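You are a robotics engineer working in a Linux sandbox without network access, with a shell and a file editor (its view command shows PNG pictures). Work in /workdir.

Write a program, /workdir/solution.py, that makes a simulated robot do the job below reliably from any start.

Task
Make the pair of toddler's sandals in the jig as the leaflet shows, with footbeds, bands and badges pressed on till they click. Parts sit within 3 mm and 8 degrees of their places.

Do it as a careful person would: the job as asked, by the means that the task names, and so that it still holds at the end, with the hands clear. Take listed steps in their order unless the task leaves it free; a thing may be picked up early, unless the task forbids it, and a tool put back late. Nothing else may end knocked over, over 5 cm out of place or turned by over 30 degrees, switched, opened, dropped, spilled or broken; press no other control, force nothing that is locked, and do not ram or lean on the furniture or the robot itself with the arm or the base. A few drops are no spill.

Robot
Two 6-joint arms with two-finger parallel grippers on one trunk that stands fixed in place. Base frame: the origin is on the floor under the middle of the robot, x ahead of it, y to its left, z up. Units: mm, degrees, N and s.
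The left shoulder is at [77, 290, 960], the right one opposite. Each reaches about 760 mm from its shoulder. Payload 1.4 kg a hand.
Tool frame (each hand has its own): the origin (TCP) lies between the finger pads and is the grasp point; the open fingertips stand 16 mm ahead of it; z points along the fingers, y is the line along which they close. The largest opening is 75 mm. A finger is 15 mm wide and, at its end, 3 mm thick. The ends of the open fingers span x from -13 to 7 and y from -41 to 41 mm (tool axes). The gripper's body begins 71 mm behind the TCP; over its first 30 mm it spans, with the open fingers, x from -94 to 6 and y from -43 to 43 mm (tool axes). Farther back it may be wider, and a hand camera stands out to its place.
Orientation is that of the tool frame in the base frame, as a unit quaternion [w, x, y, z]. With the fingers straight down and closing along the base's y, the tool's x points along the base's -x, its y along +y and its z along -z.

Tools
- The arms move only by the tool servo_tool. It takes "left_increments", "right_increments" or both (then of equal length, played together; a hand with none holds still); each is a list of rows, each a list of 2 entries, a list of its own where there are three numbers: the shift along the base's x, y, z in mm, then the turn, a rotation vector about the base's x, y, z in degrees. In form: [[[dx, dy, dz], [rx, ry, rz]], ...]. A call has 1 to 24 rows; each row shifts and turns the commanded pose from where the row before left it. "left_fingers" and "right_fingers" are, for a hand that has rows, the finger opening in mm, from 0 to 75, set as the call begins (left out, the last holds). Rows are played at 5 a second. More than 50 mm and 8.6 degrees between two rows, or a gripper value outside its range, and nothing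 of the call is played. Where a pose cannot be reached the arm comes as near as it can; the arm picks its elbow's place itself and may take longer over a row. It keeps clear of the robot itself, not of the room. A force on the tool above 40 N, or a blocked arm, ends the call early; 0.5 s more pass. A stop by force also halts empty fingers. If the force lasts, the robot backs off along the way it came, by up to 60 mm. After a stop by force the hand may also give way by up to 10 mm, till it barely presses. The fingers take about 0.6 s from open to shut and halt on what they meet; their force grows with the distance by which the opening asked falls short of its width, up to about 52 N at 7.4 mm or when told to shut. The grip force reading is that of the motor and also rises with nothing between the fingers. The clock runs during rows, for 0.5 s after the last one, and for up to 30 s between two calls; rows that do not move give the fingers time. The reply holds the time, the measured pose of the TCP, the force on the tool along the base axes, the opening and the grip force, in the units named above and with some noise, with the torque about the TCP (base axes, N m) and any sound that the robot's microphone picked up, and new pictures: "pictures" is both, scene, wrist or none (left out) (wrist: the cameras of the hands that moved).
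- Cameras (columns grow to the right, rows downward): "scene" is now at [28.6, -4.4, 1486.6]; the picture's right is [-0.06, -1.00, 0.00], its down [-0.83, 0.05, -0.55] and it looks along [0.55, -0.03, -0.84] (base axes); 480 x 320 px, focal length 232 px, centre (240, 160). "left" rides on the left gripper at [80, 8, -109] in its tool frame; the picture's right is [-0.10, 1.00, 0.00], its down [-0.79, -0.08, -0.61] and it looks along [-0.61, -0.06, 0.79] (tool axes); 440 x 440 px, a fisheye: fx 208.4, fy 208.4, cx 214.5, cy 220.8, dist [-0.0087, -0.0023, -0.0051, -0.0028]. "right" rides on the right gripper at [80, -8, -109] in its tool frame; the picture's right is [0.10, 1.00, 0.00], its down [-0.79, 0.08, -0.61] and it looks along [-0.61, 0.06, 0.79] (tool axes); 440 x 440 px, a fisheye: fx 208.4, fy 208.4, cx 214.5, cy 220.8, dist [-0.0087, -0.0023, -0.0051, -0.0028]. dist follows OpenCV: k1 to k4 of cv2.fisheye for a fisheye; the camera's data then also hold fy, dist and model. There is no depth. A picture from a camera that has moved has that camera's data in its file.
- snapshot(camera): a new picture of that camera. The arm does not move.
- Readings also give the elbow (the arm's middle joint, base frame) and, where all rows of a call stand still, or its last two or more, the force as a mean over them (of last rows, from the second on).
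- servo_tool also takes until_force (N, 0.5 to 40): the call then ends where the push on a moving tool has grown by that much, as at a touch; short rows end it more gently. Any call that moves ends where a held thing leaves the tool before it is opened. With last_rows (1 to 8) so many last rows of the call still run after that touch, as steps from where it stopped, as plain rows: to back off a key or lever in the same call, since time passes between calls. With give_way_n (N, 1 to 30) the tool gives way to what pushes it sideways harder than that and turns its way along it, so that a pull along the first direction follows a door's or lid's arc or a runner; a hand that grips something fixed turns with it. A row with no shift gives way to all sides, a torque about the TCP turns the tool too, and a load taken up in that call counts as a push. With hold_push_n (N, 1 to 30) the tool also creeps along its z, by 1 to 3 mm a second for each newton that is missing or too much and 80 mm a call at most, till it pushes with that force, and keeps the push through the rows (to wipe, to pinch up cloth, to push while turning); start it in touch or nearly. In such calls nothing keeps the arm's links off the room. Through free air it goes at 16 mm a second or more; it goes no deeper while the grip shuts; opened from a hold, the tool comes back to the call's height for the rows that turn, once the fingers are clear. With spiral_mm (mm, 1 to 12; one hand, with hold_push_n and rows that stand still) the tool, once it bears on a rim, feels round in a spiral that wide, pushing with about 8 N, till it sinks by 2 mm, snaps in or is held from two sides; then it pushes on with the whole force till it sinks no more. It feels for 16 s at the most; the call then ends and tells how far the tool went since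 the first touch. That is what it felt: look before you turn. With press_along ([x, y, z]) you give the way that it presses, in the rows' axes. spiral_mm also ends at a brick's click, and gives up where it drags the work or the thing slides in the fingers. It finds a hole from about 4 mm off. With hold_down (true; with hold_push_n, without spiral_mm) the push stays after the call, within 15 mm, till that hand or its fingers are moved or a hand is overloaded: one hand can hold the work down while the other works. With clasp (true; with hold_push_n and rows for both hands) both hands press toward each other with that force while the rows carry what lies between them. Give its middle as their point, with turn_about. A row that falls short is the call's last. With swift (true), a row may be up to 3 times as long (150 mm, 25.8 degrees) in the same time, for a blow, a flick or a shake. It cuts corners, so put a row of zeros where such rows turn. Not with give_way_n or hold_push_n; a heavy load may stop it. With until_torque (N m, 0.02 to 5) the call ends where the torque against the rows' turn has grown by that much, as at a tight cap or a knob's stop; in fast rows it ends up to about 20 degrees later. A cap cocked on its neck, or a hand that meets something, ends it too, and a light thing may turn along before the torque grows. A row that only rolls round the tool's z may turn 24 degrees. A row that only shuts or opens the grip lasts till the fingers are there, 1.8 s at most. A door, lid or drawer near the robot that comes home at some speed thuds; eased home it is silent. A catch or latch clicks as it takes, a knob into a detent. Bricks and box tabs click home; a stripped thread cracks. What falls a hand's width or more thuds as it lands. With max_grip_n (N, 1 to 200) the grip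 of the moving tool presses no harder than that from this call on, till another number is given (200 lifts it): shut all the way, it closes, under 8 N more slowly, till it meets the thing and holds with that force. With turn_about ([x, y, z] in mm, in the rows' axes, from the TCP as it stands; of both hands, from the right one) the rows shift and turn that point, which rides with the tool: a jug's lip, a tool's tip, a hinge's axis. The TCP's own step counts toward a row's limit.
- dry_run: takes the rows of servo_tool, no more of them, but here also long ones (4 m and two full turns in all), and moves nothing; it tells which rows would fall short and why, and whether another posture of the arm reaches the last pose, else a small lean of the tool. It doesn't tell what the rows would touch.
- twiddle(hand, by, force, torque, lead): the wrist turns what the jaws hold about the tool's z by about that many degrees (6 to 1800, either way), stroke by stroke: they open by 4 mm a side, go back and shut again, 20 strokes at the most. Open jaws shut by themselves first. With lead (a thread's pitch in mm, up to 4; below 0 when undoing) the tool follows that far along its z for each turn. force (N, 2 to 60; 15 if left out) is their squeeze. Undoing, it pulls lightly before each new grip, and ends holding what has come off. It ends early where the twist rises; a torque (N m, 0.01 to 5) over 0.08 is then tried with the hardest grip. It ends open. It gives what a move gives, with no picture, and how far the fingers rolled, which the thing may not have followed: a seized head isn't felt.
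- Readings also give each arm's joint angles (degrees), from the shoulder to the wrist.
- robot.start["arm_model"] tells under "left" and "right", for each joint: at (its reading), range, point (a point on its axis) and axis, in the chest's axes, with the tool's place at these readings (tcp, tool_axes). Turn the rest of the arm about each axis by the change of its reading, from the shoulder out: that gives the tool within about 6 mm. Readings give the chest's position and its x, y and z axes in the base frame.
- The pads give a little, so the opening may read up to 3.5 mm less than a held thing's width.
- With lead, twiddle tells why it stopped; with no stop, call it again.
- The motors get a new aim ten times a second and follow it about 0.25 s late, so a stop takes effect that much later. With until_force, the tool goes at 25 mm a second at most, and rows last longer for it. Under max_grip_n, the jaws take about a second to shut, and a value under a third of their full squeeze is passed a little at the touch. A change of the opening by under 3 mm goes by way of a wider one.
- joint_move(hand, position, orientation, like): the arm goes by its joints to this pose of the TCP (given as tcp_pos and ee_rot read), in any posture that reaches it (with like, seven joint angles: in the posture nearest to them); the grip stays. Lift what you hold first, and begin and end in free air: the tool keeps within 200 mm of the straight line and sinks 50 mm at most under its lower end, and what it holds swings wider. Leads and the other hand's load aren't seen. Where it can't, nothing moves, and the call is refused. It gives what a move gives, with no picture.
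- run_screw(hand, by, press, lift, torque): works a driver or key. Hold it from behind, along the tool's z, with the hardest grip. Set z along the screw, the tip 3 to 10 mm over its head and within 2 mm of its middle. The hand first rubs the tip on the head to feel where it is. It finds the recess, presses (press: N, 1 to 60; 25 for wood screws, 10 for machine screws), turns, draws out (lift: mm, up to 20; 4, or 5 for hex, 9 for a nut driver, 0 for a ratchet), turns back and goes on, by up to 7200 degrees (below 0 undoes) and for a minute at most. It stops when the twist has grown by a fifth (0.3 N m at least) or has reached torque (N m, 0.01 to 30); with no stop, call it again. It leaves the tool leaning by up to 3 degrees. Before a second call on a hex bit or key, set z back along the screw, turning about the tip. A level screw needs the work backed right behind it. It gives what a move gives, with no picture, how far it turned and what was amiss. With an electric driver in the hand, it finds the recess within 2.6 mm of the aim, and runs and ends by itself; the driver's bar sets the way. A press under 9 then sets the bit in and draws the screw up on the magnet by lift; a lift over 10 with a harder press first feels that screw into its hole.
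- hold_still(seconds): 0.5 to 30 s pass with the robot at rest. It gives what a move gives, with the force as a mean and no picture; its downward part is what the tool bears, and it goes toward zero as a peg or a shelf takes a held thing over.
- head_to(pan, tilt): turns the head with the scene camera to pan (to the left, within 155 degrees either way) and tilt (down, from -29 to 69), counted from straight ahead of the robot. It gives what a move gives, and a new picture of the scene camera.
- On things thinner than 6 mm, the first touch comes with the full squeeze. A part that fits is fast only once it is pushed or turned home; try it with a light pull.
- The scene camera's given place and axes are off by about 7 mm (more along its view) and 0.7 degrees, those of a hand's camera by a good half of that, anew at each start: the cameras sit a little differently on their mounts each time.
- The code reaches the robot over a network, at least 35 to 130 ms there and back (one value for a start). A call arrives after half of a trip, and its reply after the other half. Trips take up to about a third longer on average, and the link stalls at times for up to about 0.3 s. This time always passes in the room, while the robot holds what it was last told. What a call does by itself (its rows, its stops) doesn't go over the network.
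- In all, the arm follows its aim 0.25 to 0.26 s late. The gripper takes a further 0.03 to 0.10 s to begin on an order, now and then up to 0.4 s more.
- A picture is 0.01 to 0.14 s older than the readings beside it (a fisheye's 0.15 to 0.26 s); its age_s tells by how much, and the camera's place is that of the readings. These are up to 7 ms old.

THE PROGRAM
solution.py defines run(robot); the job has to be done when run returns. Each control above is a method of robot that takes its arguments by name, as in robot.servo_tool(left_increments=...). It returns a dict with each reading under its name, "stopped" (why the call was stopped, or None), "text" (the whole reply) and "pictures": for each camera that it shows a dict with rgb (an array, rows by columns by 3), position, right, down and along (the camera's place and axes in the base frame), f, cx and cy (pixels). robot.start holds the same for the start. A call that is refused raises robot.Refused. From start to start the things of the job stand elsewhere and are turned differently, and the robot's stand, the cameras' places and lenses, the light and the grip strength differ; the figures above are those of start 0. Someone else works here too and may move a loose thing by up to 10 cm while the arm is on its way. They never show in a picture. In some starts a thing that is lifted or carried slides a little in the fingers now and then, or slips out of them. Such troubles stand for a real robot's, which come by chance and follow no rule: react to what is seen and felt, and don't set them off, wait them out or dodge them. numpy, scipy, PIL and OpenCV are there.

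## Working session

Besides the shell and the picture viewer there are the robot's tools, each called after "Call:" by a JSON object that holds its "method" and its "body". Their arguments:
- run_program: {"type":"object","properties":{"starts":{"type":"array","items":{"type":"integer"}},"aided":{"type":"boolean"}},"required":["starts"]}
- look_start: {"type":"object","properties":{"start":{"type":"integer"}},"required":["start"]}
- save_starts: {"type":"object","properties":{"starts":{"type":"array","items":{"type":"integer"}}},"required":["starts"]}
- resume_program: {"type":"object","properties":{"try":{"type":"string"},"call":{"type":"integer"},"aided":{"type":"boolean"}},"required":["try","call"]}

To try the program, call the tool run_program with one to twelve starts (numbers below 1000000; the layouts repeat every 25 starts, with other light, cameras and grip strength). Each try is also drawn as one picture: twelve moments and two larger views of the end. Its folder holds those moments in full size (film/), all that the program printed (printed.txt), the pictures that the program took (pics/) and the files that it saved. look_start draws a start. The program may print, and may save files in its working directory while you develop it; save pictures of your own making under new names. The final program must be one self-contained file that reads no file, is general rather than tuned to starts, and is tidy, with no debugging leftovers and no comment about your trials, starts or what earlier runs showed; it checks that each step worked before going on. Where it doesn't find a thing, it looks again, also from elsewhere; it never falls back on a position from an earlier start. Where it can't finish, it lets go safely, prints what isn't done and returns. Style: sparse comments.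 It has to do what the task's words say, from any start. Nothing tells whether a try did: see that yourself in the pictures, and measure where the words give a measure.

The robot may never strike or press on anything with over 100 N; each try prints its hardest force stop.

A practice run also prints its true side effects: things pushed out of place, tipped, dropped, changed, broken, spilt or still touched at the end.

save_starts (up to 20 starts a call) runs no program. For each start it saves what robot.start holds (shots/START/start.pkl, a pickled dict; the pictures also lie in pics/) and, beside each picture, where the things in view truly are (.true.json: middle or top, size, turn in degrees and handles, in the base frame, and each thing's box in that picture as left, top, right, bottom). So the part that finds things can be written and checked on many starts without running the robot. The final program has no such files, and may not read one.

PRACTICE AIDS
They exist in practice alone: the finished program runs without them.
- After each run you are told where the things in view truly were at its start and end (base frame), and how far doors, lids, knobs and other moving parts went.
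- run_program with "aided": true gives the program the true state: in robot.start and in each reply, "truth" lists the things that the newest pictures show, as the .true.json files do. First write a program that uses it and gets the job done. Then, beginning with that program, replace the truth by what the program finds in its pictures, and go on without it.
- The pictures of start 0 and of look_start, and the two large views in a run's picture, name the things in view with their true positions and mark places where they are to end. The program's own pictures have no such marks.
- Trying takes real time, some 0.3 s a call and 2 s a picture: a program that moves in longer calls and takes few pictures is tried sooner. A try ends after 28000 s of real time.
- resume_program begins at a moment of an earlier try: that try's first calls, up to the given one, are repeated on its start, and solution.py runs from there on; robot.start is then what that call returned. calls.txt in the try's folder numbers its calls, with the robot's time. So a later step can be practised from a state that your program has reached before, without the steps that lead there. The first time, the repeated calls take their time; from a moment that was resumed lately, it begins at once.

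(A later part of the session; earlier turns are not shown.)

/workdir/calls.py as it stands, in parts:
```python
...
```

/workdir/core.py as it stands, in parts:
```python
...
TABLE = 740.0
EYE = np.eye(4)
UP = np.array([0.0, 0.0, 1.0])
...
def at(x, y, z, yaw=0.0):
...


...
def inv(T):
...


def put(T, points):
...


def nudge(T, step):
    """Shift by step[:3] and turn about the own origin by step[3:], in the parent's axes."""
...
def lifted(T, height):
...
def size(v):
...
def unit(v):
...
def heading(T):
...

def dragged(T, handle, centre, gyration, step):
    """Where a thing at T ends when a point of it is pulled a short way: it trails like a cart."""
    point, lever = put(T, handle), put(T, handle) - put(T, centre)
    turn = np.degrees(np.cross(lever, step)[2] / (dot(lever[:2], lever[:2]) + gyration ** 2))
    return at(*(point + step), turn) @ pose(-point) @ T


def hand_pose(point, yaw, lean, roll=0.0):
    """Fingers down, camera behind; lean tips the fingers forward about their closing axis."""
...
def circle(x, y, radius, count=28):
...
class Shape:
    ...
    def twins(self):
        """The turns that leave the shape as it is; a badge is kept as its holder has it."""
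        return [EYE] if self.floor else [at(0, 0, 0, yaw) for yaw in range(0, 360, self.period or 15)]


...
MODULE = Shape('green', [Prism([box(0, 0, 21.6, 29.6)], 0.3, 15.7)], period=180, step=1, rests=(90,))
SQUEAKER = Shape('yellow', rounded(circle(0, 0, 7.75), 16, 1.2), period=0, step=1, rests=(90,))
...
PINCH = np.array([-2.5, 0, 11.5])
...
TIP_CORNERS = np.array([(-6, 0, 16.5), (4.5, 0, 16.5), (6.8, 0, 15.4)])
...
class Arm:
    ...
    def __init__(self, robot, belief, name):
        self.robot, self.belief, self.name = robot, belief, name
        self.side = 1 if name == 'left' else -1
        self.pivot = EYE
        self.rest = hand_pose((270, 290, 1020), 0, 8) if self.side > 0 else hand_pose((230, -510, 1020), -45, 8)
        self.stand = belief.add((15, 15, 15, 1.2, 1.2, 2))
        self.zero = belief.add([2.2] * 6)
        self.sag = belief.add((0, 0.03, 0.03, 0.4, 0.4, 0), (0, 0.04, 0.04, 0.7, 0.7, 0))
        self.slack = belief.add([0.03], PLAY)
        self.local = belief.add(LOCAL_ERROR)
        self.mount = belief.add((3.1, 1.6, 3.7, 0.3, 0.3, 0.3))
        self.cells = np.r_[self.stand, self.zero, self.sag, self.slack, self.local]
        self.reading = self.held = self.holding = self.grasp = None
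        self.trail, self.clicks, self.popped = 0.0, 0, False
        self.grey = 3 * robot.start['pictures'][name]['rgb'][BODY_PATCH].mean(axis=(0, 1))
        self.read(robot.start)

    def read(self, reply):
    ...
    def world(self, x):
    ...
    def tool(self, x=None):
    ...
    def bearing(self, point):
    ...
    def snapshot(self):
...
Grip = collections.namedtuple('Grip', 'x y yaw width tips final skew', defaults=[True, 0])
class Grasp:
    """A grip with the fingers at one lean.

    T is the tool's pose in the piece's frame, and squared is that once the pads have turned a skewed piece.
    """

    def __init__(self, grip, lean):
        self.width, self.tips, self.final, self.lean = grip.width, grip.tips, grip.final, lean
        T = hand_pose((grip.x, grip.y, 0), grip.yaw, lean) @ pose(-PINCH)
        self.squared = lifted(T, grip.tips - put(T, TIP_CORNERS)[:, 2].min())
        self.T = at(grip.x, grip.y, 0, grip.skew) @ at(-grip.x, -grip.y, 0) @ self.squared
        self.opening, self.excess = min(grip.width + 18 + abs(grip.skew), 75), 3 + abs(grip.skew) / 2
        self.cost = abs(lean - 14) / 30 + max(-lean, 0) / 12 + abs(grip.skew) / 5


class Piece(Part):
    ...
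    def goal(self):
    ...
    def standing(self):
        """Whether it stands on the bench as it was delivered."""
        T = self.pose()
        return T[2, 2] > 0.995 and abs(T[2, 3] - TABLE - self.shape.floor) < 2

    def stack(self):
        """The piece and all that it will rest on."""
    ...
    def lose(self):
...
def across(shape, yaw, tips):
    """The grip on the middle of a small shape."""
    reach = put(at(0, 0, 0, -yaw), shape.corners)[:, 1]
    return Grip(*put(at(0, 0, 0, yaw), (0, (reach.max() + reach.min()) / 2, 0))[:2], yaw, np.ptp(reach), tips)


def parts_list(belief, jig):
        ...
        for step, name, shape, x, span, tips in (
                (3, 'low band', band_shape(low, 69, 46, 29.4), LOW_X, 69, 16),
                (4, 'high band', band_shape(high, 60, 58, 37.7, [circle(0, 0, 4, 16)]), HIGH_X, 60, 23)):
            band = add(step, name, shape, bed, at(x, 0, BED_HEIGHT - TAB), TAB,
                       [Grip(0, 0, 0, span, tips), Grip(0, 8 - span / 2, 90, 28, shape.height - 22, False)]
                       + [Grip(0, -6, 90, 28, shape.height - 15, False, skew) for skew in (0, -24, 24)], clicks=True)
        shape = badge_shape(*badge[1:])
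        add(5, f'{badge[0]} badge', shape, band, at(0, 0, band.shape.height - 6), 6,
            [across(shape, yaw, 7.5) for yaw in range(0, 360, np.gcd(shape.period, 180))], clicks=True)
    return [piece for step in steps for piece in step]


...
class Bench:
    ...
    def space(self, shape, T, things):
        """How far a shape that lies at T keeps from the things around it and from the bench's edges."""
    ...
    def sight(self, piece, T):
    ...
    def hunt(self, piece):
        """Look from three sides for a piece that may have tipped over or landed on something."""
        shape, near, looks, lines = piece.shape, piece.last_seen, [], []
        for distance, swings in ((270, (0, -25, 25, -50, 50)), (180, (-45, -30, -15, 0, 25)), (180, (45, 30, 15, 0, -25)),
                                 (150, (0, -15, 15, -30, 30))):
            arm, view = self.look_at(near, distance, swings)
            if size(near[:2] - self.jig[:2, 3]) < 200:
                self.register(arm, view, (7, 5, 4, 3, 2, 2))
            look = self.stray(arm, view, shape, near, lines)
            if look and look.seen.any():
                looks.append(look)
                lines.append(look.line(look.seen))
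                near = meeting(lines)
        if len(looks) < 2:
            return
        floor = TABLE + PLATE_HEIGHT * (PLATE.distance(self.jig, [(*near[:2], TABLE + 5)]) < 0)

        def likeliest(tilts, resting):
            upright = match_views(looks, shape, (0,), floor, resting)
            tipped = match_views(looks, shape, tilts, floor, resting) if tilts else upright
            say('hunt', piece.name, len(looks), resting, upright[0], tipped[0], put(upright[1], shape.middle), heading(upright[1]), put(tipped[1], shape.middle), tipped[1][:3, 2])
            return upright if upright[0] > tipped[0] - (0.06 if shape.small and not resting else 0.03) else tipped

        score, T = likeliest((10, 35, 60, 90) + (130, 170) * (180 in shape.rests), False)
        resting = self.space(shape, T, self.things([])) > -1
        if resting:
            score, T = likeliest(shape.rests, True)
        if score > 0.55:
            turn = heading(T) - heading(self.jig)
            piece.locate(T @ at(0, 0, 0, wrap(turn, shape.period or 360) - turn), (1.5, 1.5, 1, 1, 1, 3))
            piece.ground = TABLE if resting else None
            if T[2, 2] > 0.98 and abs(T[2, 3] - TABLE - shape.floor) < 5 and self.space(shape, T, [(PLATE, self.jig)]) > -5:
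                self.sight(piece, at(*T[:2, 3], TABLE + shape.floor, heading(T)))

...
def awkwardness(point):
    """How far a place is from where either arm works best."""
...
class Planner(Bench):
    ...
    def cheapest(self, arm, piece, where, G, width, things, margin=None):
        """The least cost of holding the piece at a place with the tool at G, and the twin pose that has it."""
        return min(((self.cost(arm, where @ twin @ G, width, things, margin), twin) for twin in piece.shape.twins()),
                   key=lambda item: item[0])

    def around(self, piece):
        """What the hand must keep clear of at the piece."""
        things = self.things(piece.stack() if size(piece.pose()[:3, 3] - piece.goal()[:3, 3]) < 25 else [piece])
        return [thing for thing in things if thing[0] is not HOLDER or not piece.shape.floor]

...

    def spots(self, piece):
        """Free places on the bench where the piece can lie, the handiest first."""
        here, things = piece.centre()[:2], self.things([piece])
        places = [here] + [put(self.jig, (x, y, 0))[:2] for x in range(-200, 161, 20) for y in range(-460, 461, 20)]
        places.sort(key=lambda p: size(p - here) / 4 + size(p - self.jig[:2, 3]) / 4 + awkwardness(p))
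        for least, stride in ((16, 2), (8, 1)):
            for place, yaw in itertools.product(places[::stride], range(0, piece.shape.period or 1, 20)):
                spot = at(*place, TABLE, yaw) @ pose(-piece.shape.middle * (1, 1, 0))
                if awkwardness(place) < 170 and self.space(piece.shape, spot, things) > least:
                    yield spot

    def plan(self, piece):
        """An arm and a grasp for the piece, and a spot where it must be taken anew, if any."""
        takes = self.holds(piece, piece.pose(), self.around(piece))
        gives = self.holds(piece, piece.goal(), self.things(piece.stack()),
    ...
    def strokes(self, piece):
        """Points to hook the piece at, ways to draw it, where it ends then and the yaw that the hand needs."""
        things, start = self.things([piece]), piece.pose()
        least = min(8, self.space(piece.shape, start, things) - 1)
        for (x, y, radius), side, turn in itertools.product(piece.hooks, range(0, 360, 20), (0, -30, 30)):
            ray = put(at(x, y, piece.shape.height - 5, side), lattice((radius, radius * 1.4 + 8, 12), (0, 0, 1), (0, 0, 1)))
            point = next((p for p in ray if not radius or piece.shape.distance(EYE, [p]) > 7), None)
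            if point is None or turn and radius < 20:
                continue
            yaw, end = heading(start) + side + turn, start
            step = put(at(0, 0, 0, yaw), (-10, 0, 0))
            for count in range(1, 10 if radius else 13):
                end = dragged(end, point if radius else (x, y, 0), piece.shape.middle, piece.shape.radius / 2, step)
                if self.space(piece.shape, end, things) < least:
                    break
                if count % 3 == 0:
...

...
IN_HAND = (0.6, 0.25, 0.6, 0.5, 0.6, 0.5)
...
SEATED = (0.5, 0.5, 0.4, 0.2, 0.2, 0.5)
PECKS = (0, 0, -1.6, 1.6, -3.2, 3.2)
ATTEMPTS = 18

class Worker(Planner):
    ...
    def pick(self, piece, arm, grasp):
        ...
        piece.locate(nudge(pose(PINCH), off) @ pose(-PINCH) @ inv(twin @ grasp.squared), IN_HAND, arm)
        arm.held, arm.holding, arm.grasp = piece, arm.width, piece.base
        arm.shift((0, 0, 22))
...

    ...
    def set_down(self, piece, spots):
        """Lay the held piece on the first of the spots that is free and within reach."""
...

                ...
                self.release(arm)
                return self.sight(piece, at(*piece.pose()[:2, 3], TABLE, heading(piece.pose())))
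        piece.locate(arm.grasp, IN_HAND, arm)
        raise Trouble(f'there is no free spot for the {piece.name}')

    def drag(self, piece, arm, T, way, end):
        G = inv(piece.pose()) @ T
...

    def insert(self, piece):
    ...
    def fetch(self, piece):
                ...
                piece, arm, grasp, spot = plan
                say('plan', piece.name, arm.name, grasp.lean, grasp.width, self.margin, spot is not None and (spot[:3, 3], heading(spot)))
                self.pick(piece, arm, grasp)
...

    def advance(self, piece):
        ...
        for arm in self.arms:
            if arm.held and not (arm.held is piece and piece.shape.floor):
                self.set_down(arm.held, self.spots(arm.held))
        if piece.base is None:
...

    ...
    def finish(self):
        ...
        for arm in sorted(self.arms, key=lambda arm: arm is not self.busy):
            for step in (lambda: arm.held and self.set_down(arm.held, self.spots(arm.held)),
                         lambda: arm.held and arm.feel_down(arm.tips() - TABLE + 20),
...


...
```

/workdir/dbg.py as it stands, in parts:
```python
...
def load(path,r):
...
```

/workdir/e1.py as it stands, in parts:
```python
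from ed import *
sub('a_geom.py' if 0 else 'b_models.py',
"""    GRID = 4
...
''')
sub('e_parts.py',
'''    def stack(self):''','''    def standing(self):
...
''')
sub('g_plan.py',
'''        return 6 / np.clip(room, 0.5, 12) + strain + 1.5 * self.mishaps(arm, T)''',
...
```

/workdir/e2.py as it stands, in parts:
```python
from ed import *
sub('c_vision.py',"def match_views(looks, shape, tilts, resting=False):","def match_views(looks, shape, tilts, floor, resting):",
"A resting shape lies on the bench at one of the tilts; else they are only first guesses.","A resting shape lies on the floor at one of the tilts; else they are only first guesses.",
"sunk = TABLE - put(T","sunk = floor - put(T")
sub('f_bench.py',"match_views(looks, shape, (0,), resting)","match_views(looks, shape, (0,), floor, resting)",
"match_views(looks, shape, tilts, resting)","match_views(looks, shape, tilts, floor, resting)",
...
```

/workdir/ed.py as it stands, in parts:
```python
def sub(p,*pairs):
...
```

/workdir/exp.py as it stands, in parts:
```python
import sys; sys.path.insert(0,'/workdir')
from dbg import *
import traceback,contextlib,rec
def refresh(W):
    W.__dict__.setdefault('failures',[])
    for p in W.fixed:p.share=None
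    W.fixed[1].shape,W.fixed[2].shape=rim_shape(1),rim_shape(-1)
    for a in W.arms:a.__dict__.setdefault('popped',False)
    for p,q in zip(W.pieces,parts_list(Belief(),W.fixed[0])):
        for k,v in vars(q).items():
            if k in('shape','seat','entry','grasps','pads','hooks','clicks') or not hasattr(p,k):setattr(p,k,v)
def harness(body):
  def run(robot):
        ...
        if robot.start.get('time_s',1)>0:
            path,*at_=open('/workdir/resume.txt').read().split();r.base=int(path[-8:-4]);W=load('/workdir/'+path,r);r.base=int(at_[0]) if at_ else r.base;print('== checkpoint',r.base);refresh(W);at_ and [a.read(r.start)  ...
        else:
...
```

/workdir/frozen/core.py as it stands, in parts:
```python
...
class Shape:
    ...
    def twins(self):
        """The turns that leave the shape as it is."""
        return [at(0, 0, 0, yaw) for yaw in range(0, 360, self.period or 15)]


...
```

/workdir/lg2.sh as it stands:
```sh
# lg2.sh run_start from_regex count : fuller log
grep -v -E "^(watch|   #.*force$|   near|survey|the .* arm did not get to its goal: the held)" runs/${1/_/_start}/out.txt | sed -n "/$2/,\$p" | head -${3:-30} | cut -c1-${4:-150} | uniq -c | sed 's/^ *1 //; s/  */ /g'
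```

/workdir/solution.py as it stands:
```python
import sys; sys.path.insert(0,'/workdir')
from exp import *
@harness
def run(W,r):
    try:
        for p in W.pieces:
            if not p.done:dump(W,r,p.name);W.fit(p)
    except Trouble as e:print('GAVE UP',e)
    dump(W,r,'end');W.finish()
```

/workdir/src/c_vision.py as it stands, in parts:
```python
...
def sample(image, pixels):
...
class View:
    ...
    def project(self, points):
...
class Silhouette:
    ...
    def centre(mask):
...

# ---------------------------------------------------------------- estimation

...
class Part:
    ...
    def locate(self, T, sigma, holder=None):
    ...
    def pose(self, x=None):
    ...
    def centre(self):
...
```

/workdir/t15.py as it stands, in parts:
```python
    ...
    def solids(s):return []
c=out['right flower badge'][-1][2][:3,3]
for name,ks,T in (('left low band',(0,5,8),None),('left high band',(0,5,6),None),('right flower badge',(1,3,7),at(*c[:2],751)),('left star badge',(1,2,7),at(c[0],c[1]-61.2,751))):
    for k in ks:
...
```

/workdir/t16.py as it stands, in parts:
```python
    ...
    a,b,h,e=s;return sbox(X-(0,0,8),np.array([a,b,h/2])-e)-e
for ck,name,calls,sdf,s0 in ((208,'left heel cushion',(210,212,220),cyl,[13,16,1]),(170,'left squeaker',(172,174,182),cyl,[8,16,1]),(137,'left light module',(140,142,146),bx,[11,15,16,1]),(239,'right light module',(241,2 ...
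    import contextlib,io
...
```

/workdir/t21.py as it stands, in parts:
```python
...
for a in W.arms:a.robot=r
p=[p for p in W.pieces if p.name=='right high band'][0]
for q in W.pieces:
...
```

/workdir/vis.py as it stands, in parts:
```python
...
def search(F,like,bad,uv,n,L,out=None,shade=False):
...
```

```bash
cd /workdir; cp -r src src_030; cp core.py core_030.py; cat > e3.py <<'E'
from ed import *
sub('b_models.py',
'''        """The turns that leave the shape as it is; a badge is kept as its holder has it."""
        return [EYE] if self.floor else [at(0, 0, 0, yaw) for yaw in range(0, 360, self.period or 15)]''',
'''        """The turns that leave the shape as it is."""
        return [at(0, 0, 0, yaw) for yaw in range(0, 360, self.period or 15)]''')
sub('a_geom.py','''def dragged(''','''def tilt_of(T):
    return np.degrees(np.arccos(np.clip(T[2, 2], -1, 1)))


def dragged(''')
sub('c_vision.py','''# ---------------------------------------------------------------- estimation''','''def upside_down(views, shape, T):
    """Whether the spot in the middle of a piece's top shows on the face that T takes for its bottom."""
    votes, ring = 0.0, circle(0, 0, shape.corners[:, 0].max() - 2.2, 12)
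    for view, (z, sign) in itertools.product(views, ((shape.height, 1), (0, -1))):
        facing = sign * unit(view.T[:3, 3] - T[:3, 3]) @ T[:3, 2]
        middle, around = (sample(view.image, view.project(put(T, np.c_[points, np.full(len(points), z)])))
                          for points in (circle(0, 0, 1, 6), ring))
        around = np.median(around, axis=0)
        votes += sign * max(facing - 0.15, 0) * np.clip(size(middle - around).max() / size(around) - 0.15, -0.1, 0.1)
    return votes < 0


# ---------------------------------------------------------------- estimation''')
sub('d_arm.py',"self.reading = self.held = self.holding = self.grasp = None","self.reading = self.held = self.holding = self.grasp = self.gripped = None")
sub('e_parts.py',
'''    T is the tool's pose in the piece's frame, and squared is that once the pads have turned a skewed piece.
    """

    def __init__(self, grip, lean):
        self.width, self.tips, self.final, self.lean = grip.width, grip.tips, grip.final, lean
        T = hand_pose((grip.x, grip.y, 0), grip.yaw, lean) @ pose(-PINCH)
        self.squared = lifted(T, grip.tips - put(T, TIP_CORNERS)[:, 2].min())
''','''    T is the tool's pose in the piece's frame, and squared is that once the pads have turned a skewed piece.
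    The grip on a piece that has tipped over is given in a level frame.
    """

    def __init__(self, grip, lean, level=EYE):
        self.width, self.final, self.lean, self.turning = grip.width, grip.final, lean, level is not EYE
        T = hand_pose((grip.x, grip.y, 0), grip.yaw, lean) @ pose(-PINCH)
        self.squared = level @ lifted(T, grip.tips - put(T, TIP_CORNERS)[:, 2].min())
''',
'''        T = self.pose()
        return T[2, 2] > 0.995 and abs(T[2, 3] - TABLE - self.shape.floor) < 2
''','''        return tilt_of(self.pose()) < 6 and abs(self.pose()[2, 3] - TABLE - self.shape.floor) < 2

    def tipped(self):
        return tilt_of(self.pose()) > 40

    def turning_grasps(self):
        """Grasps whose jaws close along a line that the tipped piece can be righted about."""
        T, small = self.pose(), self.shape.small
        corners = put(T, self.shape.corners)
        low, height = corners[:, 2].min(), np.ptp(corners[:, 2])
        lines = [np.cross(UP, T[:3, 2])] if tilt_of(T) < 150 else [T[:3, 1], T[:3, 0]][:1 + small]
        for (x, y, _), turn, tips, lean in itertools.product(
                lines, (-90, 90), (max(height / 2 - 7, 2), height - 8)[:1 + small], range(-38, 53, 6)):
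            level = at(*self.centre()[:2], low, np.degrees(np.arctan2(y, x)) + turn)
            yield Grasp(Grip(0, 0, 0, np.ptp(corners @ level[:3, 1]), tips, False), lean, inv(T) @ level)
''',
'''    """The grip on the middle of a small shape."""
    reach = put(at(0, 0, 0, -yaw), shape.corners)[:, 1]
    return Grip(*put(at(0, 0, 0, yaw), (0, (reach.max() + reach.min()) / 2, 0))[:2], yaw, np.ptp(reach), tips)''',
'''    """The grip on a small shape where it is widest."""
    x, y, _ = put(at(0, 0, 0, -yaw), shape.corners).T
    return Grip(*put(at(0, 0, 0, yaw), (x[np.abs(y) > y.max() - 0.05].mean(), 0, 0))[:2], yaw, np.ptp(y), tips)''',
"[across(shape, yaw, 7.5) for yaw in range(0, 360, np.gcd(shape.period, 180))], clicks=True)",
"[across(shape, yaw + shape.period / 4 * (badge[2] % 2), 7.5) for yaw in range(0, 360, np.gcd(shape.period, 180))],\n            clicks=True)")
sub('f_bench.py',
"shape, near, looks, lines = piece.shape, piece.last_seen, [], []","shape, near, views, looks, lines = piece.shape, piece.last_seen, [], [], []",
"                looks.append(look)\n","                views.append(view)\n                looks.append(look)\n",
"""        if score > 0.55:
            turn""","""        if shape in (MODULE, SQUEAKER) and upside_down(views, shape, T):
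            T = T @ pose((0, 0, shape.height), (0, 180, 0))
        if score > 0.55:
            turn""",
"if T[2, 2] > 0.98 and abs","if tilt_of(T) < 10 and abs")
sub('g_plan.py',
'''        return min(((self.cost(arm, where @ twin @ G, width, things, margin), twin) for twin in piece.shape.twins()),
                   key=lambda item: item[0])
''','''        # A badge is best kept turned as its holder has it.
        return min(((self.cost(arm, where @ twin @ G, width, things, margin) + 10 * bool(k and piece.shape.floor), twin)
                    for k, twin in enumerate(piece.shape.twins())), key=lambda item: item[0])
''',
'''        things = self.things(piece.stack() if size(piece.pose()[:3, 3] - piece.goal()[:3, 3]) < 25 else [piece])
''','''        in_place = size(piece.pose()[:3, 3] - piece.goal()[:3, 3]) < 25 and not piece.tipped()
        things = self.things(piece.stack() if in_place else [piece])
''',
'''    def spots(self, piece):
        """Free places on the bench where the piece can lie, the handiest first."""
        here, things = piece.centre()[:2], self.things([piece])
        places = [here] + [put(self.jig, (x, y, 0))[:2] for x in range(-200, 161, 20) for y in range(-460, 461, 20)]
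        places.sort(key=lambda p: size(p - here) / 4 + size(p - self.jig[:2, 3]) / 4 + awkwardness(p))
        for least, stride in ((16, 2), (8, 1)):
            for place, yaw in itertools.product(places[::stride], range(0, piece.shape.period or 1, 20)):
                spot = at(*place, TABLE, yaw) @ pose(-piece.shape.middle * (1, 1, 0))
                if awkwardness(place) < 170 and self.space(piece.shape, spot, things) > least:
                    yield spot

    def plan(self, piece):
        """An arm and a grasp for the piece, and a spot where it must be taken anew, if any."""
''','''    def places(self, piece):
        """Places on the bench, the handiest first."""
        here = piece.centre()[:2]
        places = [here] + [put(self.jig, (x, y, 0))[:2] for x in range(-200, 161, 20) for y in range(-460, 461, 20)]
        return sorted((p for p in places if awkwardness(p) < 170),
                      key=lambda p: size(p - here) / 4 + size(p - self.jig[:2, 3]) / 4 + awkwardness(p))

    def spots(self, piece):
        """Free poses in which the piece can stand on the bench."""
        things = self.things([piece])
        for least, stride in ((16, 2), (8, 1)):
            for place, yaw in itertools.product(self.places(piece)[::stride], range(0, piece.shape.period or 1, 20)):
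                spot = at(*place, TABLE, yaw) @ pose(-piece.shape.middle * (1, 1, 0))
                if self.space(piece.shape, spot, things) > least:
                    yield spot

    def stations(self, arm, piece):
        """Free places, each turned the way that lets the hand lean far both forward and back."""
        things, hands = self.things([piece]), [Grasp(Grip(0, 0, 0, 0, 4), lean).T for lean in (-32, 46)]
        for least, place, swing in itertools.product((38, 22), self.places(piece)[::2], (0, -45, 45, -90, 90)):
            station = at(*place, TABLE, arm.bearing(place) + swing)
            if (all(self.cost(arm, station @ T, 75, things) < 5 for T in hands)
                    and self.space(piece.shape, station, things) > least):
                yield station

    def righted(self, arm, piece, grasp, station):
        """The cost and the pose of laying a piece down at a station, as upright as that grasp allows."""
        shape, things, choices = piece.shape, self.things([piece]), []
        for lean in range(-46, 59, 4):
            T = station @ Grasp(Grip(0, 0, 0, 0, 1), lean).T
            T = lifted(T, max(TABLE - put(T @ inv(grasp.T), shape.corners)[:, 2].min(), 0))
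            tilt = tilt_of(T @ inv(grasp.T))
            fall = min(abs(tilt - rest) for rest in shape.rests + (0,) * (not shape.floor))
            choices.append((tilt / 10 + fall / (8 if shape.small else 4), T))
        return min(((cost + self.cost(arm, T, grasp.opening, things) / 3, T @ inv(grasp.T)) for cost, T in choices),
                   key=lambda choice: choice[0])

    def plan_turn(self, piece):
        """An arm, a grasp and a spot that right a tipped piece, or else bring it to where that can be done."""
        plans, things = [], self.around(piece)
        for arm in self.arms:
            takes = [(self.cost(arm, piece.pose() @ grasp.T, grasp.opening, things), grasp) for grasp in piece.turning_grasps()]
            takes = [take for take in takes if take[0] < np.inf]
            for station in itertools.islice(self.stations(arm, piece), 1 if takes else 0):
                for cost, grasp in takes:
                    more, spot = self.righted(arm, piece, grasp, station)
                    plans.append((cost / 3 + more + (piece.pose() @ grasp.T)[2, 3] / 5, arm, grasp, spot))
        return min((plan for plan in plans if plan[0] < np.inf), key=lambda plan: plan[0], default=[None])[1:]

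    def plan(self, piece):
        """An arm and a grasp for the piece, and a spot where it must be taken anew, if any."""
        if not piece.tipped():
            return self.plan_fit(piece)
        return piece.shape.floor and self.plan_fit(piece) or self.plan_turn(piece)

    def plan_fit(self, piece):
''',
"for (x, y, radius), side, turn in itertools.product(piece.hooks, ","for (x, y, radius), side, turn in itertools.product(() if piece.tipped() else piece.hooks, ")
sub('h_work.py',
"arm.held, arm.holding, arm.grasp = piece, arm.width, piece.base","arm.held, arm.holding, arm.grasp, arm.gripped = piece, arm.width, grasp, piece.base",
"piece.locate(arm.grasp, IN_HAND, arm)","piece.locate(arm.gripped, IN_HAND, arm)",
'''                return self.sight(piece, at(*piece.pose()[:2, 3], TABLE, heading(piece.pose())))
''','''                if arm.grasp.turning or piece.shape.floor:
                    return piece.lose()
                return self.sight(piece, at(*piece.pose()[:2, 3], TABLE, heading(piece.pose())))
''',
'''    def drag(self''','''    def put_aside(self, arm):
        piece = arm.held
        turned = (self.righted(arm, piece, arm.grasp, station)[1] for station in self.stations(arm, piece))
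        self.set_down(piece, turned if arm.grasp.turning else self.spots(piece))

    def drag(self''',
'''            if arm.held and not (arm.held is piece and piece.shape.floor):
                self.set_down(arm.held, self.spots(arm.held))''','''            if arm.held and not (arm.held is piece and piece.shape.floor and arm.grasp.final):
                self.put_aside(arm)''',
"lambda: arm.held and self.set_down(arm.held, self.spots(arm.held))","lambda: arm.held and self.put_aside(arm)",
"ATTEMPTS = 18","ATTEMPTS = 24",
"spot is not None and (spot[:3, 3], heading(spot))","spot is not None and (spot[:3, 3], round(heading(spot)), round(tilt_of(spot)))")
E
python3 e3.py; python3 build.py; grep -n "\.tips\b" src/*.py | grep -v "arm.tips\|self.tips" ; cat > t55.py <<'E'
# turning plans for tipped pieces at random places
from plantest import *
import random
s=int(sys.argv[1]);rnd=random.Random(s)
for key,tilts in (('left light module',(90,180)),('left squeaker',(90,180)),('right heel cushion',(90,)),('left low band',(90,180)),('right high band',(90,180)),('left star badge',(47,180)),('right flower badge',(47,))):
  for tilt in tilts:
    W=world(s)
    for p in W.pieces:
        if p.name==key:break
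        p.locate(p.goal(),SEATED);p.done=True
    while 1:
        T=W.jig@at(rnd.uniform(-200,100),p.side*rnd.uniform(0,330),0,rnd.uniform(0,360))@pose(turn=(0,tilt,0))@at(0,0,0,90*(tilt==47))
        T=lifted(T,TABLE-put(T,p.shape.corners)[:,2].min())
        if W.space(p.shape,T,W.things([p]))>2:break
    p.locate(T,SEATED);out=[];t=time.time()
    for k in range(5):
        for W.margin in(5,2.5,1.2):
            plan=W.plan(p)
            if plan:break
        if not plan:out.append('NONE');break
        arm,g,spot=plan
        if spot is None:out.append(f'direct {arm.name[0]}{g.lean}');break
        th=tilt_of(spot);out.append(f'{arm.name[0]}{g.lean}->{th:.0f}')
        rest=min(p.shape.rests+(0,)*(not p.shape.floor),key=lambda r:abs(r-th))
        ax=unit(np.cross(UP,spot[:3,2])) if 1<th<179 else spot[:3,1]*0
        T=nudge(spot,np.r_[0,0,0,ax*(rest-th)]);p.locate(lifted(T,TABLE-put(T,p.shape.corners)[:,2].min()),SEATED)
        if rest==0:break
    print(s,key,tilt,np.int32(p.centre()),out,f'{time.time()-t:.0f}s',flush=True)
E
export OMP_NUM_THREADS=1; (python3 t55.py 3 > h1.txt 2>&1) & (python3 t55.py 8 > h2.txt 2>&1); wait; cat h1.txt h2.txt
```

```text
src/e_parts.py:17:        self.squared = level @ lifted(T, grip.tips - put(T, TIP_CORNERS)[:, 2].min())
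3 left light module 90 [382 101 747] ['l52->4'] 1s
3 left light module 180 [403 123 747] ['l46->96', 'l46->10'] 6s
3 left squeaker 90 [380  79 748] ['l-38->6'] 2s
3 left squeaker 180 [406 130 748] ['l46->100', 'l46->6'] 7s
3 right heel cushion 90 [ 441 -310  748] ['r-38->6'] 1s
3 left low band 90 [401 121 763] ['l46->2'] 2s
3 left low band 180 [402 121 763] ['l-38->96', 'l46->2'] 2s
3 right high band 90 [ 419 -350  769] ['r-26->18'] 1s
3 right high band 180 [ 440 -341  769] ['r52->90', 'r46->2'] 2s
3 left star badge 47 [486  43 747] ['direct l61'] 2s
3 left star badge 180 [401 120 747] ['l-38->96', 'direct l20'] 9s
3 right flower badge 47 [ 414 -403  747] ['direct r28'] 2s
8 left light module 90 [460 206 747] ['l52->0'] 2s
8 left light module 180 [460 208 747] ['l52->90', 'l46->6'] 7s
8 left squeaker 90 [459 222 748] ['l40->12'] 2s
8 left squeaker 180 [441 270 748] ['l52->94', 'l-38->6'] 5s
8 right heel cushion 90 [ 441 -274  748] ['r-20->24'] 2s
8 left low band 90 [422 152 763] ['l52->0'] 1s
8 left low band 180 [422 173 763] ['l52->90', 'l46->2'] 2s
8 right high band 90 [ 620 -270  754] ['NONE'] 0s
8 right high band 180 [ 440 -244  769] ['r52->90', 'r46->2'] 3s
8 left star badge 47 [619 227 747] ['direct l-24'] 2s
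8 left star badge 180 [377  84 748] ['l52->90', 'direct l28'] 9s
8 right flower badge 47 [ 494 -276  747] ['direct r28'] 1s
```

```bash
cd /workdir; python3 - <<'E'
s=open('/workdir/exp.py').read()
a=s.index("            path,*at_=");b=s.index("        else:\n")
s=s[:a]+'''            start=re.search(r'start(\\d+)',os.getcwd())[1]
            path,*at_=[l for l in open('/workdir/resume.txt') if f'start{start}/' in l][0].split();r.base=int(path[-8:-4]);W=load('/workdir/'+path,r);r.base=int(at_[0]) if at_ else r.base;print('== checkpoint',r.base);refresh(W);at_ and [a.read(r.start) for a in W.arms]
            if len(at_)>1:
                p=next(p for p in W.pieces if not p.done);p.lose();p.last_seen=np.array(at_[1:],float)
                W.busy=max(W.arms,key=lambda a:size(a.tool()[:3,3]-a.rest[:3,3]))
'''+s[b:]
s=s.replace("import traceback,contextlib,rec","import traceback,contextlib,rec,re").replace("    for a in W.arms:a.__dict__.setdefault('popped',False)\n","    for a in W.arms:a.__dict__.setdefault('popped',False)\n    for T in (PLATE,):W.fixed[0].shape=T\n")
open('/workdir/exp.py','w').write(s)
open('/workdir/sol_one.py','w').write('''import sys; sys.path.insert(0,'/workdir')
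from exp import *
@harness
def run(W,r):
    r.cap=260
    p=next(p for p in W.pieces if not p.done)
    try:W.fit(p)
    except Trouble as e:print('GAVE UP',e)
    print('DONE',p.name,p.done,[(t['name'],t['centre'],t['tilt']) for t in r.snapshot(camera=W.busy.name)['truth'] if p.name.split()[-1] in t['name']])
''')
E
for x in "206 379" "216 363" "205 508" "218 147" "224 207" "209 478" "203 478" "200 175" "202 289"; do set -- $x; ls runs/029_start$1 | grep ck_ | awk -v n=$2 '{k=substr($0,4,4)+0; if(k<n)l=$0} END{printf "%s ", l}'; python3 calls.py 029_$1 $(($2-3)) $(($2)) | cut -c1-60 | tr '\n' '|'; echo; done
```

```text
ck_0366.pkl 376 l 8 [ 80.5 -95.4  49.   -0.3   1.6  18.5] {} -> [441.2, |377 l 2 [ 15.9 -34.3   3.7  -0.2   0.    6.2] {'left_fingers|378 l 6 [-21.   12.6 139.4  -1.1  -4.3 -10.8] {'left_fingers|379 snapshot|
ck_0351.pkl 360 r 16 [121.2 256.4  41.9   0.3   2.6  -7.8] {} -> [472.1,|361 r 2 [ 2.7 35.4  5.7  0.1 -0.2 -0.9] {'right_fingers': 75|362 r 6 [-23.1  -2.9 140.    0.4  -4.9   5.8] {'right_finger|363 snapshot|
ck_0490.pkl 505 l 8 [106.1 -61.   60.2  -3.4   4.7 -21.8] {} -> [477.7, |506 l 2 [ 36.8 -14.6  -1.2  -0.5   0.1  -8.7] {'left_fingers|507 l 9 [-28.   27.2 133.3  -1.6  10.6 -46. ] {'left_fingers|508 snapshot|
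ck_0127.pkl 144 l 20 [-127.8 -349.1   32.5   -0.3    0.2  -16.6] {} -> [|145 l 2 [-17.4 -19.8   0.1  -0.   -0.2  -1.2] {'left_fingers|146 l 8 [-31.3  30.5 128.4   0.4   4.  -37.2] {'left_fingers|147 snapshot|
ck_0193.pkl 204 l 9 [  86.3 -130.8   27.4   -0.1    0.2  -18. ] {} -> [5|205 l 2 [  9.4 -35.9   2.5  -0.   -0.   -4.6] {'left_fingers|206 l 6 [-36.1  18.7 128.3   4.1   9.2  -1.9] {'left_fingers|207 snapshot|
ck_0465.pkl 475 r 10 [133.6 -65.7  75.8  -3.   -1.6   1.7] {} -> [390.2,|476 r 2 [ 23.9 -22.2  -0.   -0.4  -0.3   0.3] {'right_finger|477 r 8 [ -6.6  -2.1 131.7   1.8   4.7 -37.9] {'right_finger|478 snapshot|
ck_0433.pkl 475 r 4 [ 0.   0.  26.7  0.   0.   0. ] {} -> [433.3, -158.1|476 snapshot|477 r 16 [  -5.3    1.6  120.3   -1.1    0.2 -101.2] {'right|478 snapshot|
ck_0161.pkl 172 l 20 [  58.4 -365.9   40.8  -10.3   -3.6 -107.5] {} -> [|173 l 2 [ -4.4 -30.5   0.3   0.1  -2.2  -8.9] {'left_fingers|174 l 6 [-54.   24.2 118.7   0.9   0.2   0.9] {'left_fingers|175 snapshot|
ck_0270.pkl 286 l 7 [105.8  58.   28.4   0.3  -0.2   8.9] {} -> [359.3, |287 l 2 [30.8 23.9 -0.6  0.1 -0.1  2.9] {'left_fingers': 30.|288 l 6 [-15.9  20.1 132.8  -2.8  -2.5   1.1] {'left_fingers|289 snapshot|
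```

```bash
cd /workdir; cat > resume.txt <<'E'
runs/029_start206/ck_0366.pkl 378 427 162 800
runs/029_start216/ck_0351.pkl 362 455 -270 800
runs/029_start205/ck_0490.pkl 507 420 166 800
runs/029_start218/ck_0127.pkl 146 530 8 800
runs/029_start224/ck_0193.pkl 206 591 87 800
runs/029_start209/ck_0465.pkl 477 391 -110 800
runs/029_start203/ck_0433.pkl 477 435 -167 831
runs/029_start200/ck_0161.pkl 174 603 90 800
runs/029_start202/ck_0270.pkl 288 355 -121 800
E
cp sol_one.py solution.py
```

```text
(no output)
```

Call:
{"method": "resume_program", "body": {"try": "029_start218", "call": 146, "aided": true}}

```text
start 218: the program ran to its end; ended at 610 s after 143 calls; force stops 0; side effects: none; picture: runs/031_start218/film.png
truly, at the start (base frame, mm): left sandal sole middle [467.0, 67.0, 752.0], turned 100.0 degrees; heel cushion middle [658.0, 145.0, 748.0], turned -65.0 degrees; squeaker middle [332.0, 111.0, 748.0], turned 70.0 degrees; light module middle [633.0, 342.0, 748.0], turned -71.0 degrees; right sandal sole middle [481.0, -310.0, 752.0], turned 92.0 degrees; heel cushion middle [466.0, -430.0, 748.0], turned 0.0 degrees; squeaker middle [350.0, -447.0, 748.0], turned 83.0 degrees; light module middle [318.0, -366.0, 748.0], turned 29.0 degrees; left sandal footbed middle [470.0, 249.0, 747.0], turned -75.0 degrees; orange low sandal band middle [347.0, 381.0, 763.0], turned -177.0 degrees; teal high sandal band middle [295.0, 260.0, 769.0], turned 99.0 degrees; yellow star badge middle [265.0, -131.0, 759.0], turned -90.0 degrees; right sandal footbed middle [646.0, -444.0, 747.0], turned 76.0 degrees; teal low sandal band middle [289.0, -230.0, 763.0], turned 58.0 degrees; orange high sandal band middle [237.0,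 -350.0, 769.0], turned -12.0 degrees; purple flower badge middle [265.0, -70.0, 759.0], turned -90.0 degrees
truly, at the end (base frame, mm): left sandal sole middle [442.0, -38.0, 764.0], turned -90.0 degrees; heel cushion middle [658.0, 145.0, 748.0], turned -65.0 degrees; squeaker middle [332.0, 111.0, 748.0], turned 70.0 degrees; light module middle [478.0, -38.0, 771.0], turned -90.0 degrees; right sandal sole middle [442.0, -161.0, 764.0], turned -90.0 degrees; heel cushion middle [469.0, -429.0, 748.0], turned -1.0 degrees; squeaker middle [350.0, -447.0, 748.0], turned 83.0 degrees; left sandal footbed middle [470.0, 249.0, 747.0], turned -75.0 degrees; orange low sandal band middle [347.0, 381.0, 763.0], turned -177.0 degrees; teal high sandal band middle [295.0, 260.0, 769.0], turned 99.0 degrees; right sandal footbed middle [646.0, -444.0, 747.0], turned 76.0 degrees; teal low sandal band middle [289.0, -230.0, 763.0], turned 58.0 degrees; leaflet middle [731.0, -108.0, 873.0], turned -90.0 degrees
```

Call:
{"method": "resume_program", "body": {"try": "029_start206", "call": 378, "aided": true}}

```text
start 206: the program ran to its end; ended at 920 s after 90 calls; force stops 0; side effects: none; picture: runs/032_start206/film.png
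truly, at the start (base frame, mm): left sandal sole middle [559.0, 166.0, 752.0], turned -81.0 degrees; heel cushion middle [476.0, 296.0, 748.0], turned 12.0 degrees; squeaker middle [420.0, 361.0, 748.0], turned 44.0 degrees; light module middle [342.0, 392.0, 748.0], turned 52.0 degrees; right sandal sole middle [534.0, -437.0, 752.0], turned 78.0 degrees; heel cushion middle [613.0, -265.0, 748.0], turned -127.0 degrees; squeaker middle [493.0, -520.0, 748.0], turned 170.0 degrees; light module middle [380.0, -322.0, 748.0], turned 100.0 degrees; left sandal footbed middle [640.0, 301.0, 747.0], turned -77.0 degrees; orange low sandal band middle [345.0, 126.0, 763.0], turned 147.0 degrees; teal high sandal band middle [367.0, 205.0, 769.0], turned 53.0 degrees; yellow star badge middle [315.0, -81.0, 759.0], turned -90.0 degrees; right sandal footbed middle [495.0, -267.0, 747.0], turned -147.0 degrees; teal low sandal band middle [297.0, -407.0, 763.0], turned 100.0 degrees; orange high sandal band middle [307.0, -296.0, 769.0], turned 39.0 degrees; purple flower badge middle [315.0, -20.0, 759.0], turned -90.0 degrees
truly, at the end (base frame, mm): left sandal sole middle [491.0, 12.0, 764.0], turned -90.0 degrees; right sandal sole middle [492.0, -112.0, 764.0], turned -90.0 degrees; left sandal footbed middle [491.0, 12.0, 777.0], turned -90.0 degrees; orange low sandal band middle [525.0, 12.0, 796.0], turned 90.0 degrees; teal high sandal band middle [481.0, 12.0, 802.0], turned -90.0 degrees; yellow star badge middle [315.0, -81.0, 759.0], turned -90.0 degrees; right sandal footbed middle [492.0, -112.0, 777.0], turned -90.0 degrees; teal low sandal band middle [526.0, -112.0, 796.0], turned 89.0 degrees; orange high sandal band middle [307.0, -296.0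, 769.0], turned 39.0 degrees; purple flower badge middle [315.0, -20.0, 759.0], turned -90.0 degrees; sealer handle middle [330.0, -600.0, 751.0], turned -90.0 degrees; timer module middle [327.0, -700.0, 757.0], turned -90.0 degrees; leaflet middle [774.0, -178.0, 873.0], turned -92.0 degrees; clamp strip middle [490.0, -577.0, 753.0], turned 0.0 degrees; clamp strip middle [490.0, -625.0, 753.0], turned 0.0 degrees; glass cloth cover middle [490.0, -695.0, 749.0], turned 0.0 degrees
```

Call:
{"method": "resume_program", "body": {"try": "029_start224", "call": 206, "aided": true}}

```text
start 224: the program ran to its end; ended at 606 s after 102 calls; force stops 0; side effects: none; picture: runs/033_start224/film.png
truly, at the start (base frame, mm): left sandal sole middle [555.0, 141.0, 752.0], turned -81.0 degrees; heel cushion middle [768.0, 340.0, 748.0], turned 71.0 degrees; squeaker middle [486.0, 229.0, 748.0], turned -3.0 degrees; light module middle [449.0, 389.0, 748.0], turned -120.0 degrees; right sandal sole middle [621.0, -214.0, 752.0], turned 102.0 degrees; heel cushion middle [453.0, -452.0, 748.0], turned -1.0 degrees; squeaker middle [400.0, -330.0, 748.0], turned -119.0 degrees; light module middle [388.0, -475.0, 748.0], turned 144.0 degrees; left sandal footbed middle [606.0, 288.0, 747.0], turned -72.0 degrees; orange low sandal band middle [401.0, 197.0, 763.0], turned 111.0 degrees; teal high sandal band middle [574.0, 427.0, 769.0], turned -142.0 degrees; yellow star badge middle [415.0, -81.0, 759.0], turned -90.0 degrees; right sandal footbed middle [598.0, -417.0, 747.0], turned -164.0 degrees; teal low sandal band middle [407.0, -201.0, 763.0], turned -146.0 degrees; orange high sandal band middle [736.0, -431.0, 769.0],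 turned -44.0 degrees; purple flower badge middle [415.0, -20.0, 759.0], turned -90.0 degrees
truly, at the end (base frame, mm): left sandal sole middle [592.0, 12.0, 764.0], turned -90.0 degrees; heel cushion middle [768.0, 340.0, 748.0], turned 71.0 degrees; squeaker middle [583.0, 13.0, 771.0], turned 162.0 degrees; light module middle [629.0, 12.0, 771.0], turned -90.0 degrees; right sandal sole middle [592.0, -112.0, 764.0], turned -90.0 degrees; heel cushion middle [453.0, -452.0, 748.0], turned -1.0 degrees; squeaker middle [400.0, -330.0, 748.0], turned -119.0 degrees; light module middle [388.0, -475.0, 748.0], turned 144.0 degrees; left sandal footbed middle [606.0, 288.0, 747.0], turned -72.0 degrees; orange low sandal band middle [401.0, 197.0, 763.0], turned 111.0 degrees; teal high sandal band middle [574.0, 427.0, 769.0], turned -142.0 degrees; yellow star badge middle [415.0, -81.0, 759.0], turned -90.0 degrees; right sandal footbed middle [598.0, -417.0, 747.0], turned -164.0 degrees; teal low sandal band middle [407.0, -201.0, 763.0], turned -146.0 degrees; orange high sandal band middle [736.0, -431.0, 769.0], turned -44.0 degrees; purple flower badge middle [415.0, -20.0, 759.0], turned -90.0 degrees
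```

```bash
cd /workdir; for d in runs/03[1-9]_*; do echo $d; bash lg2.sh $(basename $d | sed s/start//) "checkpoint" 60 | grep -v "^resight\|^refit" | sed 's/ tint.*//' | cut -c1-140; done
```

```text
runs/031_start218
== checkpoint 146
hunt left light module 4 False 0.69 0.82 [531.19 6.39 763.73] 47.5 [529.72 9.82 767.8 ] [0.77 0.5 0.39]
plan left light module right 40 34.96 5 (array([ 440.08, -343.67, 754.96]), -11, 89)
confirm left light module 0.26 [528.16 8.51 766.21]
the left light module is not where it was
hunt left light module 4 False 0.83 0.91 [530.99 10.11 762.69] 28.0 [529.43 8.53 763.91] [0.82 0.54 0.2 ]
plan left light module right 28 30.59 5 (array([ 458.63, -320.46, 751.48]), 151, 89)
confirm left light module 0.84 [528.37 8.03 763.26]
confirm left light module 0.97 [528.37 8.08 763.08]
grip 29.1 30.59 [-0.72 0.12 -1.58 -0.03 -0.02 -0.19]
hunt left light module 4 False 0.79 0.88 [ 460.27 -314.6 750.76] 92.5 [ 458.91 -315.82 753.01] [ 0.07 0.99 -0.12]
hunt left light module 4 True 0.76 0.85 [ 461.5 -314.6 747.7] 95.5 [ 459.31 -315.42 750.8 ] [-0.06 1. 0. ]
plan left light module right -32 29.6 5 (array([ 458.8 , -314.87, 742.76]), -92, 12)
confirm left light module 0.9 [ 458.76 -315.21 750.77]
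touch 0.69
confirm left light module 0.95 [ 458.89 -315. 750.93]
grip 29.1 29.6 [-0.34 0.53 0.97 0.78 0.31 -0.12]
hunt left light module 4 False 0.91 0.93 [ 460.38 -317.09 750.32] 84.5 [ 460.23 -317.02 751.21] [-0.11 0.09 0.99]
hunt left light module 4 True 0.9 0.75 [ 461.59 -317.06 747.7 ] 81.5 [ 460. -317.44 750.8 ] [0.37 0.93 0. ]
plan left light module right 52 21.6 5 (array([ 458.84, -313.75, 754.8 ]), 178, 90)
confirm left light module 1.0 [ 461.86 -316.62 747.55]
confirm left light module 0.95 [ 461.8 -316.52 747.65]
grip 20.7 21.6 [-1.2 0.19 0.25 0.06 0.01 -0.09]
hunt left light module 4 False 0.71 0.89 [ 463.36 -322.37 756.31] 92.0 [ 462.07 -323.61 758.34] [ 0.17 0.99 -0.03]
hunt left light module 4 True 0.69 0.86 [ 467.03 -322.81 747.7 ] 88.0 [ 463.31 -323.53 754.8 ] [0.17 0.98 0. ]
plan left light module right 52 21.6 5 (array([ 439.18, -350.18, 740.73]), 172, 4)
confirm left light module 0.99 [ 461.82 -323.61 755.26]
confirm left light module 0.99 [ 461.69 -324.13 755.53]
grip 21.1 21.6 [-0.39 -0.56 2.69 0.02 0.27 -0.15]
grip 21.1 21.6 [ 0.23 -0.09 0.3 -0.25 0.04 -0.28]
hunt left light module 4 False 0.93 0.95 [ 440.72 -346. 751.83] -7.5 [ 440.55 -346.08 751.89] [-0.02 0.12 0.99]
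hunt left light module 4 True 0.91 0.84 [ 441.94 -346.45 747.7 ] -9.0 [ 440.7 -346.01 750.8 ] [ 0.99 -0.1 0. ]
plan left light module right 12 29.6 5 False
confirm left light module 0.9 [ 441.19 -344.82 748.02]
touch 0.18
confirm left light module 0.95 [ 441.18 -344.77 748.07]
grip 28.9 29.6 [-0.51 0.09 -0.8 -0.22 0.14 -0.11]
 miss [-0.62 -0.13 1.09 -0.18 0.06 -0.03] 1.14 [-2.3 -1.8 1. ] 0 2.02
inspect left light module 0.9 0.55 [-0.48 0.08 -0.23 -0.01 -0. 0.04]
DONE left light module True [('light module', [478.0, -38.0, 771.0], 0), ('light module', [318.0, -366.0, 748.0], 0)]
ended 04:50:21 cpu 96.252140673
runs/032_start206
== checkpoint 378
hunt left high band 4 False 0.53 0.89 [426.48 163.41 768. ] 149.0 [426.74 162.76 756.29] [ 0.81 -0.57 -0.12]
hunt left high band 4 True 0.52 0.86 [425.77 163.4 769. ] 147.5 [427.41 162.52 754. ] [ 0.82 -0.57 0. ]
plan left high band left 46 60.0 5 (array([440.59, 208.74, 754. ]), -76, 90)
confirm left high band 0.97 [429.76 160.55 752.79]
confirm left high band 0.95 [429.81 160.74 753.01]
grip 58.5 60.0 [-0.31 0.82 -0.37 -0.12 0.13 0.59]
hunt left high band 4 False 0.47 0.9 [431.01 178.71 768. ] 98.5 [431.2 182.89 755.58] [-0.28 -0.96 -0.01]
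hunt left high band 4 True 0.47 0.86 [431.04 178.02 769. ] -81.5 [431.81 182.92 754. ] [-0.32 -0.95 0. ]
plan left high band left 46 60.0 5 (array([432.18, 182.44, 740.35]), -108, 2)
confirm left high band 0.9 [432.23 182.77 753.55]
the left high band needs another grasp
plan left high band left -32 60.26 5 (array([433.79, 187.46, 742.04]), 72, 11)
confirm left high band 0.79 [432.28 183.4 752.73]
confirm left high band 0.92 [432.32 183.64 752.51]
grip 58.7 60.26 [-4.35 1.69 0.33 0.91 2.23 -0.56]
grip 59.3 60.26 [-4.76 2.19 0.65 0.85 1.89 -0.38]
grip 59.3 60.26 [-5.08 2.27 0.68 0.64 1.68 -0.05]
grip 59.1 60.26 [-4.42 1.3 0.45 0.2 1.72 -0.15]
hunt left high band 4 False 0.95 0.95 [435.17 188.51 768.14] 72.5 [434.62 188.45 768.28] [-0.01 0.01 1. ]
hunt left high band 4 True 0.95 0.83 [434.27 188.52 769. ] 71.0 [433.71 189.23 770. ] [ 0.95 -0.32 0. ]
plan left high band left 12 60 5 False
confirm left high band 0.93 [434.79 188.07 768.88]
confirm left high band 0.85 [434.9 188.19 768.77]
grip 58.5 60 [ 0.16 -0.01 1.72 -0.21 -0.01 -0.08]
 miss [-0.08 0.68 -0.88 0.22 -0.04 -0.12] -0.75 [ 1.5 -0.5 1.8] 1 9.25
inspect left high band 0.9 0.65 [-0.33 0.07 -0.45 -0.06 -0.05 -0.16]
DONE left high band True [('orange low sandal band', [525.0, 12.0, 796.0], 0), ('teal high sandal band', [481.0, 12.0, 802.0], 0), ('teal lo
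ended 05:02:30 cpu 109.730916538
runs/033_start224
== checkpoint 206
hunt left squeaker 4 False 0.75 0.86 [589.74 86.92 748.95] 89.5 [589.6 87.04 749.64] [-0.49 0.86 0.13]
hunt left squeaker 4 True 0.75 0.83 [591.15 87.46 748. ] 180.0 [590.72 87.01 747.75] [-0.43 0.9 0. ]
plan left squeaker left 52 15.5 5 (array([425.21, 97.84, 740. ]), 60, 0)
confirm left squeaker 1.0 [591.44 87.36 747.43]
confirm left squeaker 0.9 [590.94 88.4 748.01]
grip 14.1 15.5 [ 0.4 -0.18 0.2 0.12 -0.04 0.13]
hunt left squeaker 4 False 0.94 0.96 [425.8 98.17 749.29] 71.0 [425.99 97.76 749.11] [-0.04 0.07 1. ]
hunt left squeaker 4 True 0.94 0.84 [426.12 97.63 748. ] 118.5 [426.2 97.78 747.75] [0.51 0.86 0. ]
plan left squeaker right 52 15.5 5 (array([ 466.58, -267.87, 747.75]), -176, 90)
confirm left squeaker 0.99 [426.09 98.33 748.38]
confirm left squeaker 0.98 [426.1 97.81 748.52]
grip 14.4 15.5 [ 0.47 0.17 0.7 -0.22 0.37 0.31]
hunt left squeaker 4 False 0.83 0.95 [ 467.27 -258.56 749.4 ] 63.0 [ 467.38 -258.53 749.71] [ 0.02 1. -0.08]
hunt left squeaker 4 True 0.82 0.91 [ 467.59 -258.51 748. ] 141.5 [ 468.23 -258.56 747.75] [-0.02 -1. 0. ]
plan left squeaker right 34 15.5 5 (array([ 467.06, -289.51, 742.02]), -89, 18)
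confirm left squeaker 1.0 [ 467.25 -258.33 747.4 ]
touch 0.14
confirm left squeaker 0.98 [ 467.35 -258.7 747.53]
grip 14.4 15.5 [ 1.4 0.48 1.53 -0.1 0.01 0.13]
hunt left squeaker 4 False 0.93 0.94 [ 468.25 -291.54 751.16] 95.5 [ 468.43 -291.52 751.16] [-0.04 0.03 1. ]
hunt left squeaker 4 True 0.9 0.83 [ 469.39 -291.53 748. ] 39.5 [ 469.83 -291.51 747.75] [-0.37 -0.93 0. ]
plan left squeaker right 34 15.5 5 False
confirm left squeaker 1.0 [ 467.9 -291.29 748.01]
touch -0.32
confirm left squeaker 0.99 [ 468.13 -291.58 748.01]
grip 14.4 15.5 [-1.06 -0.01 0.73 -0.19 0.21 -0.07]
 miss [ 0.67 0.16 0.71 0.08 -0.08 -0.22] 0.73 [3.2 2.5 3.1] 0 0.82
inspect left squeaker 0.85 0.3 [ 0.03 0.23 0.19 -0.01 0.01 -0.01]
DONE left squeaker True [('squeaker', [583.0, 13.0, 771.0], 0), ('squeaker', [400.0, -330.0, 748.0], 0)]
ended 05:10:39 cpu 50.632097815
```

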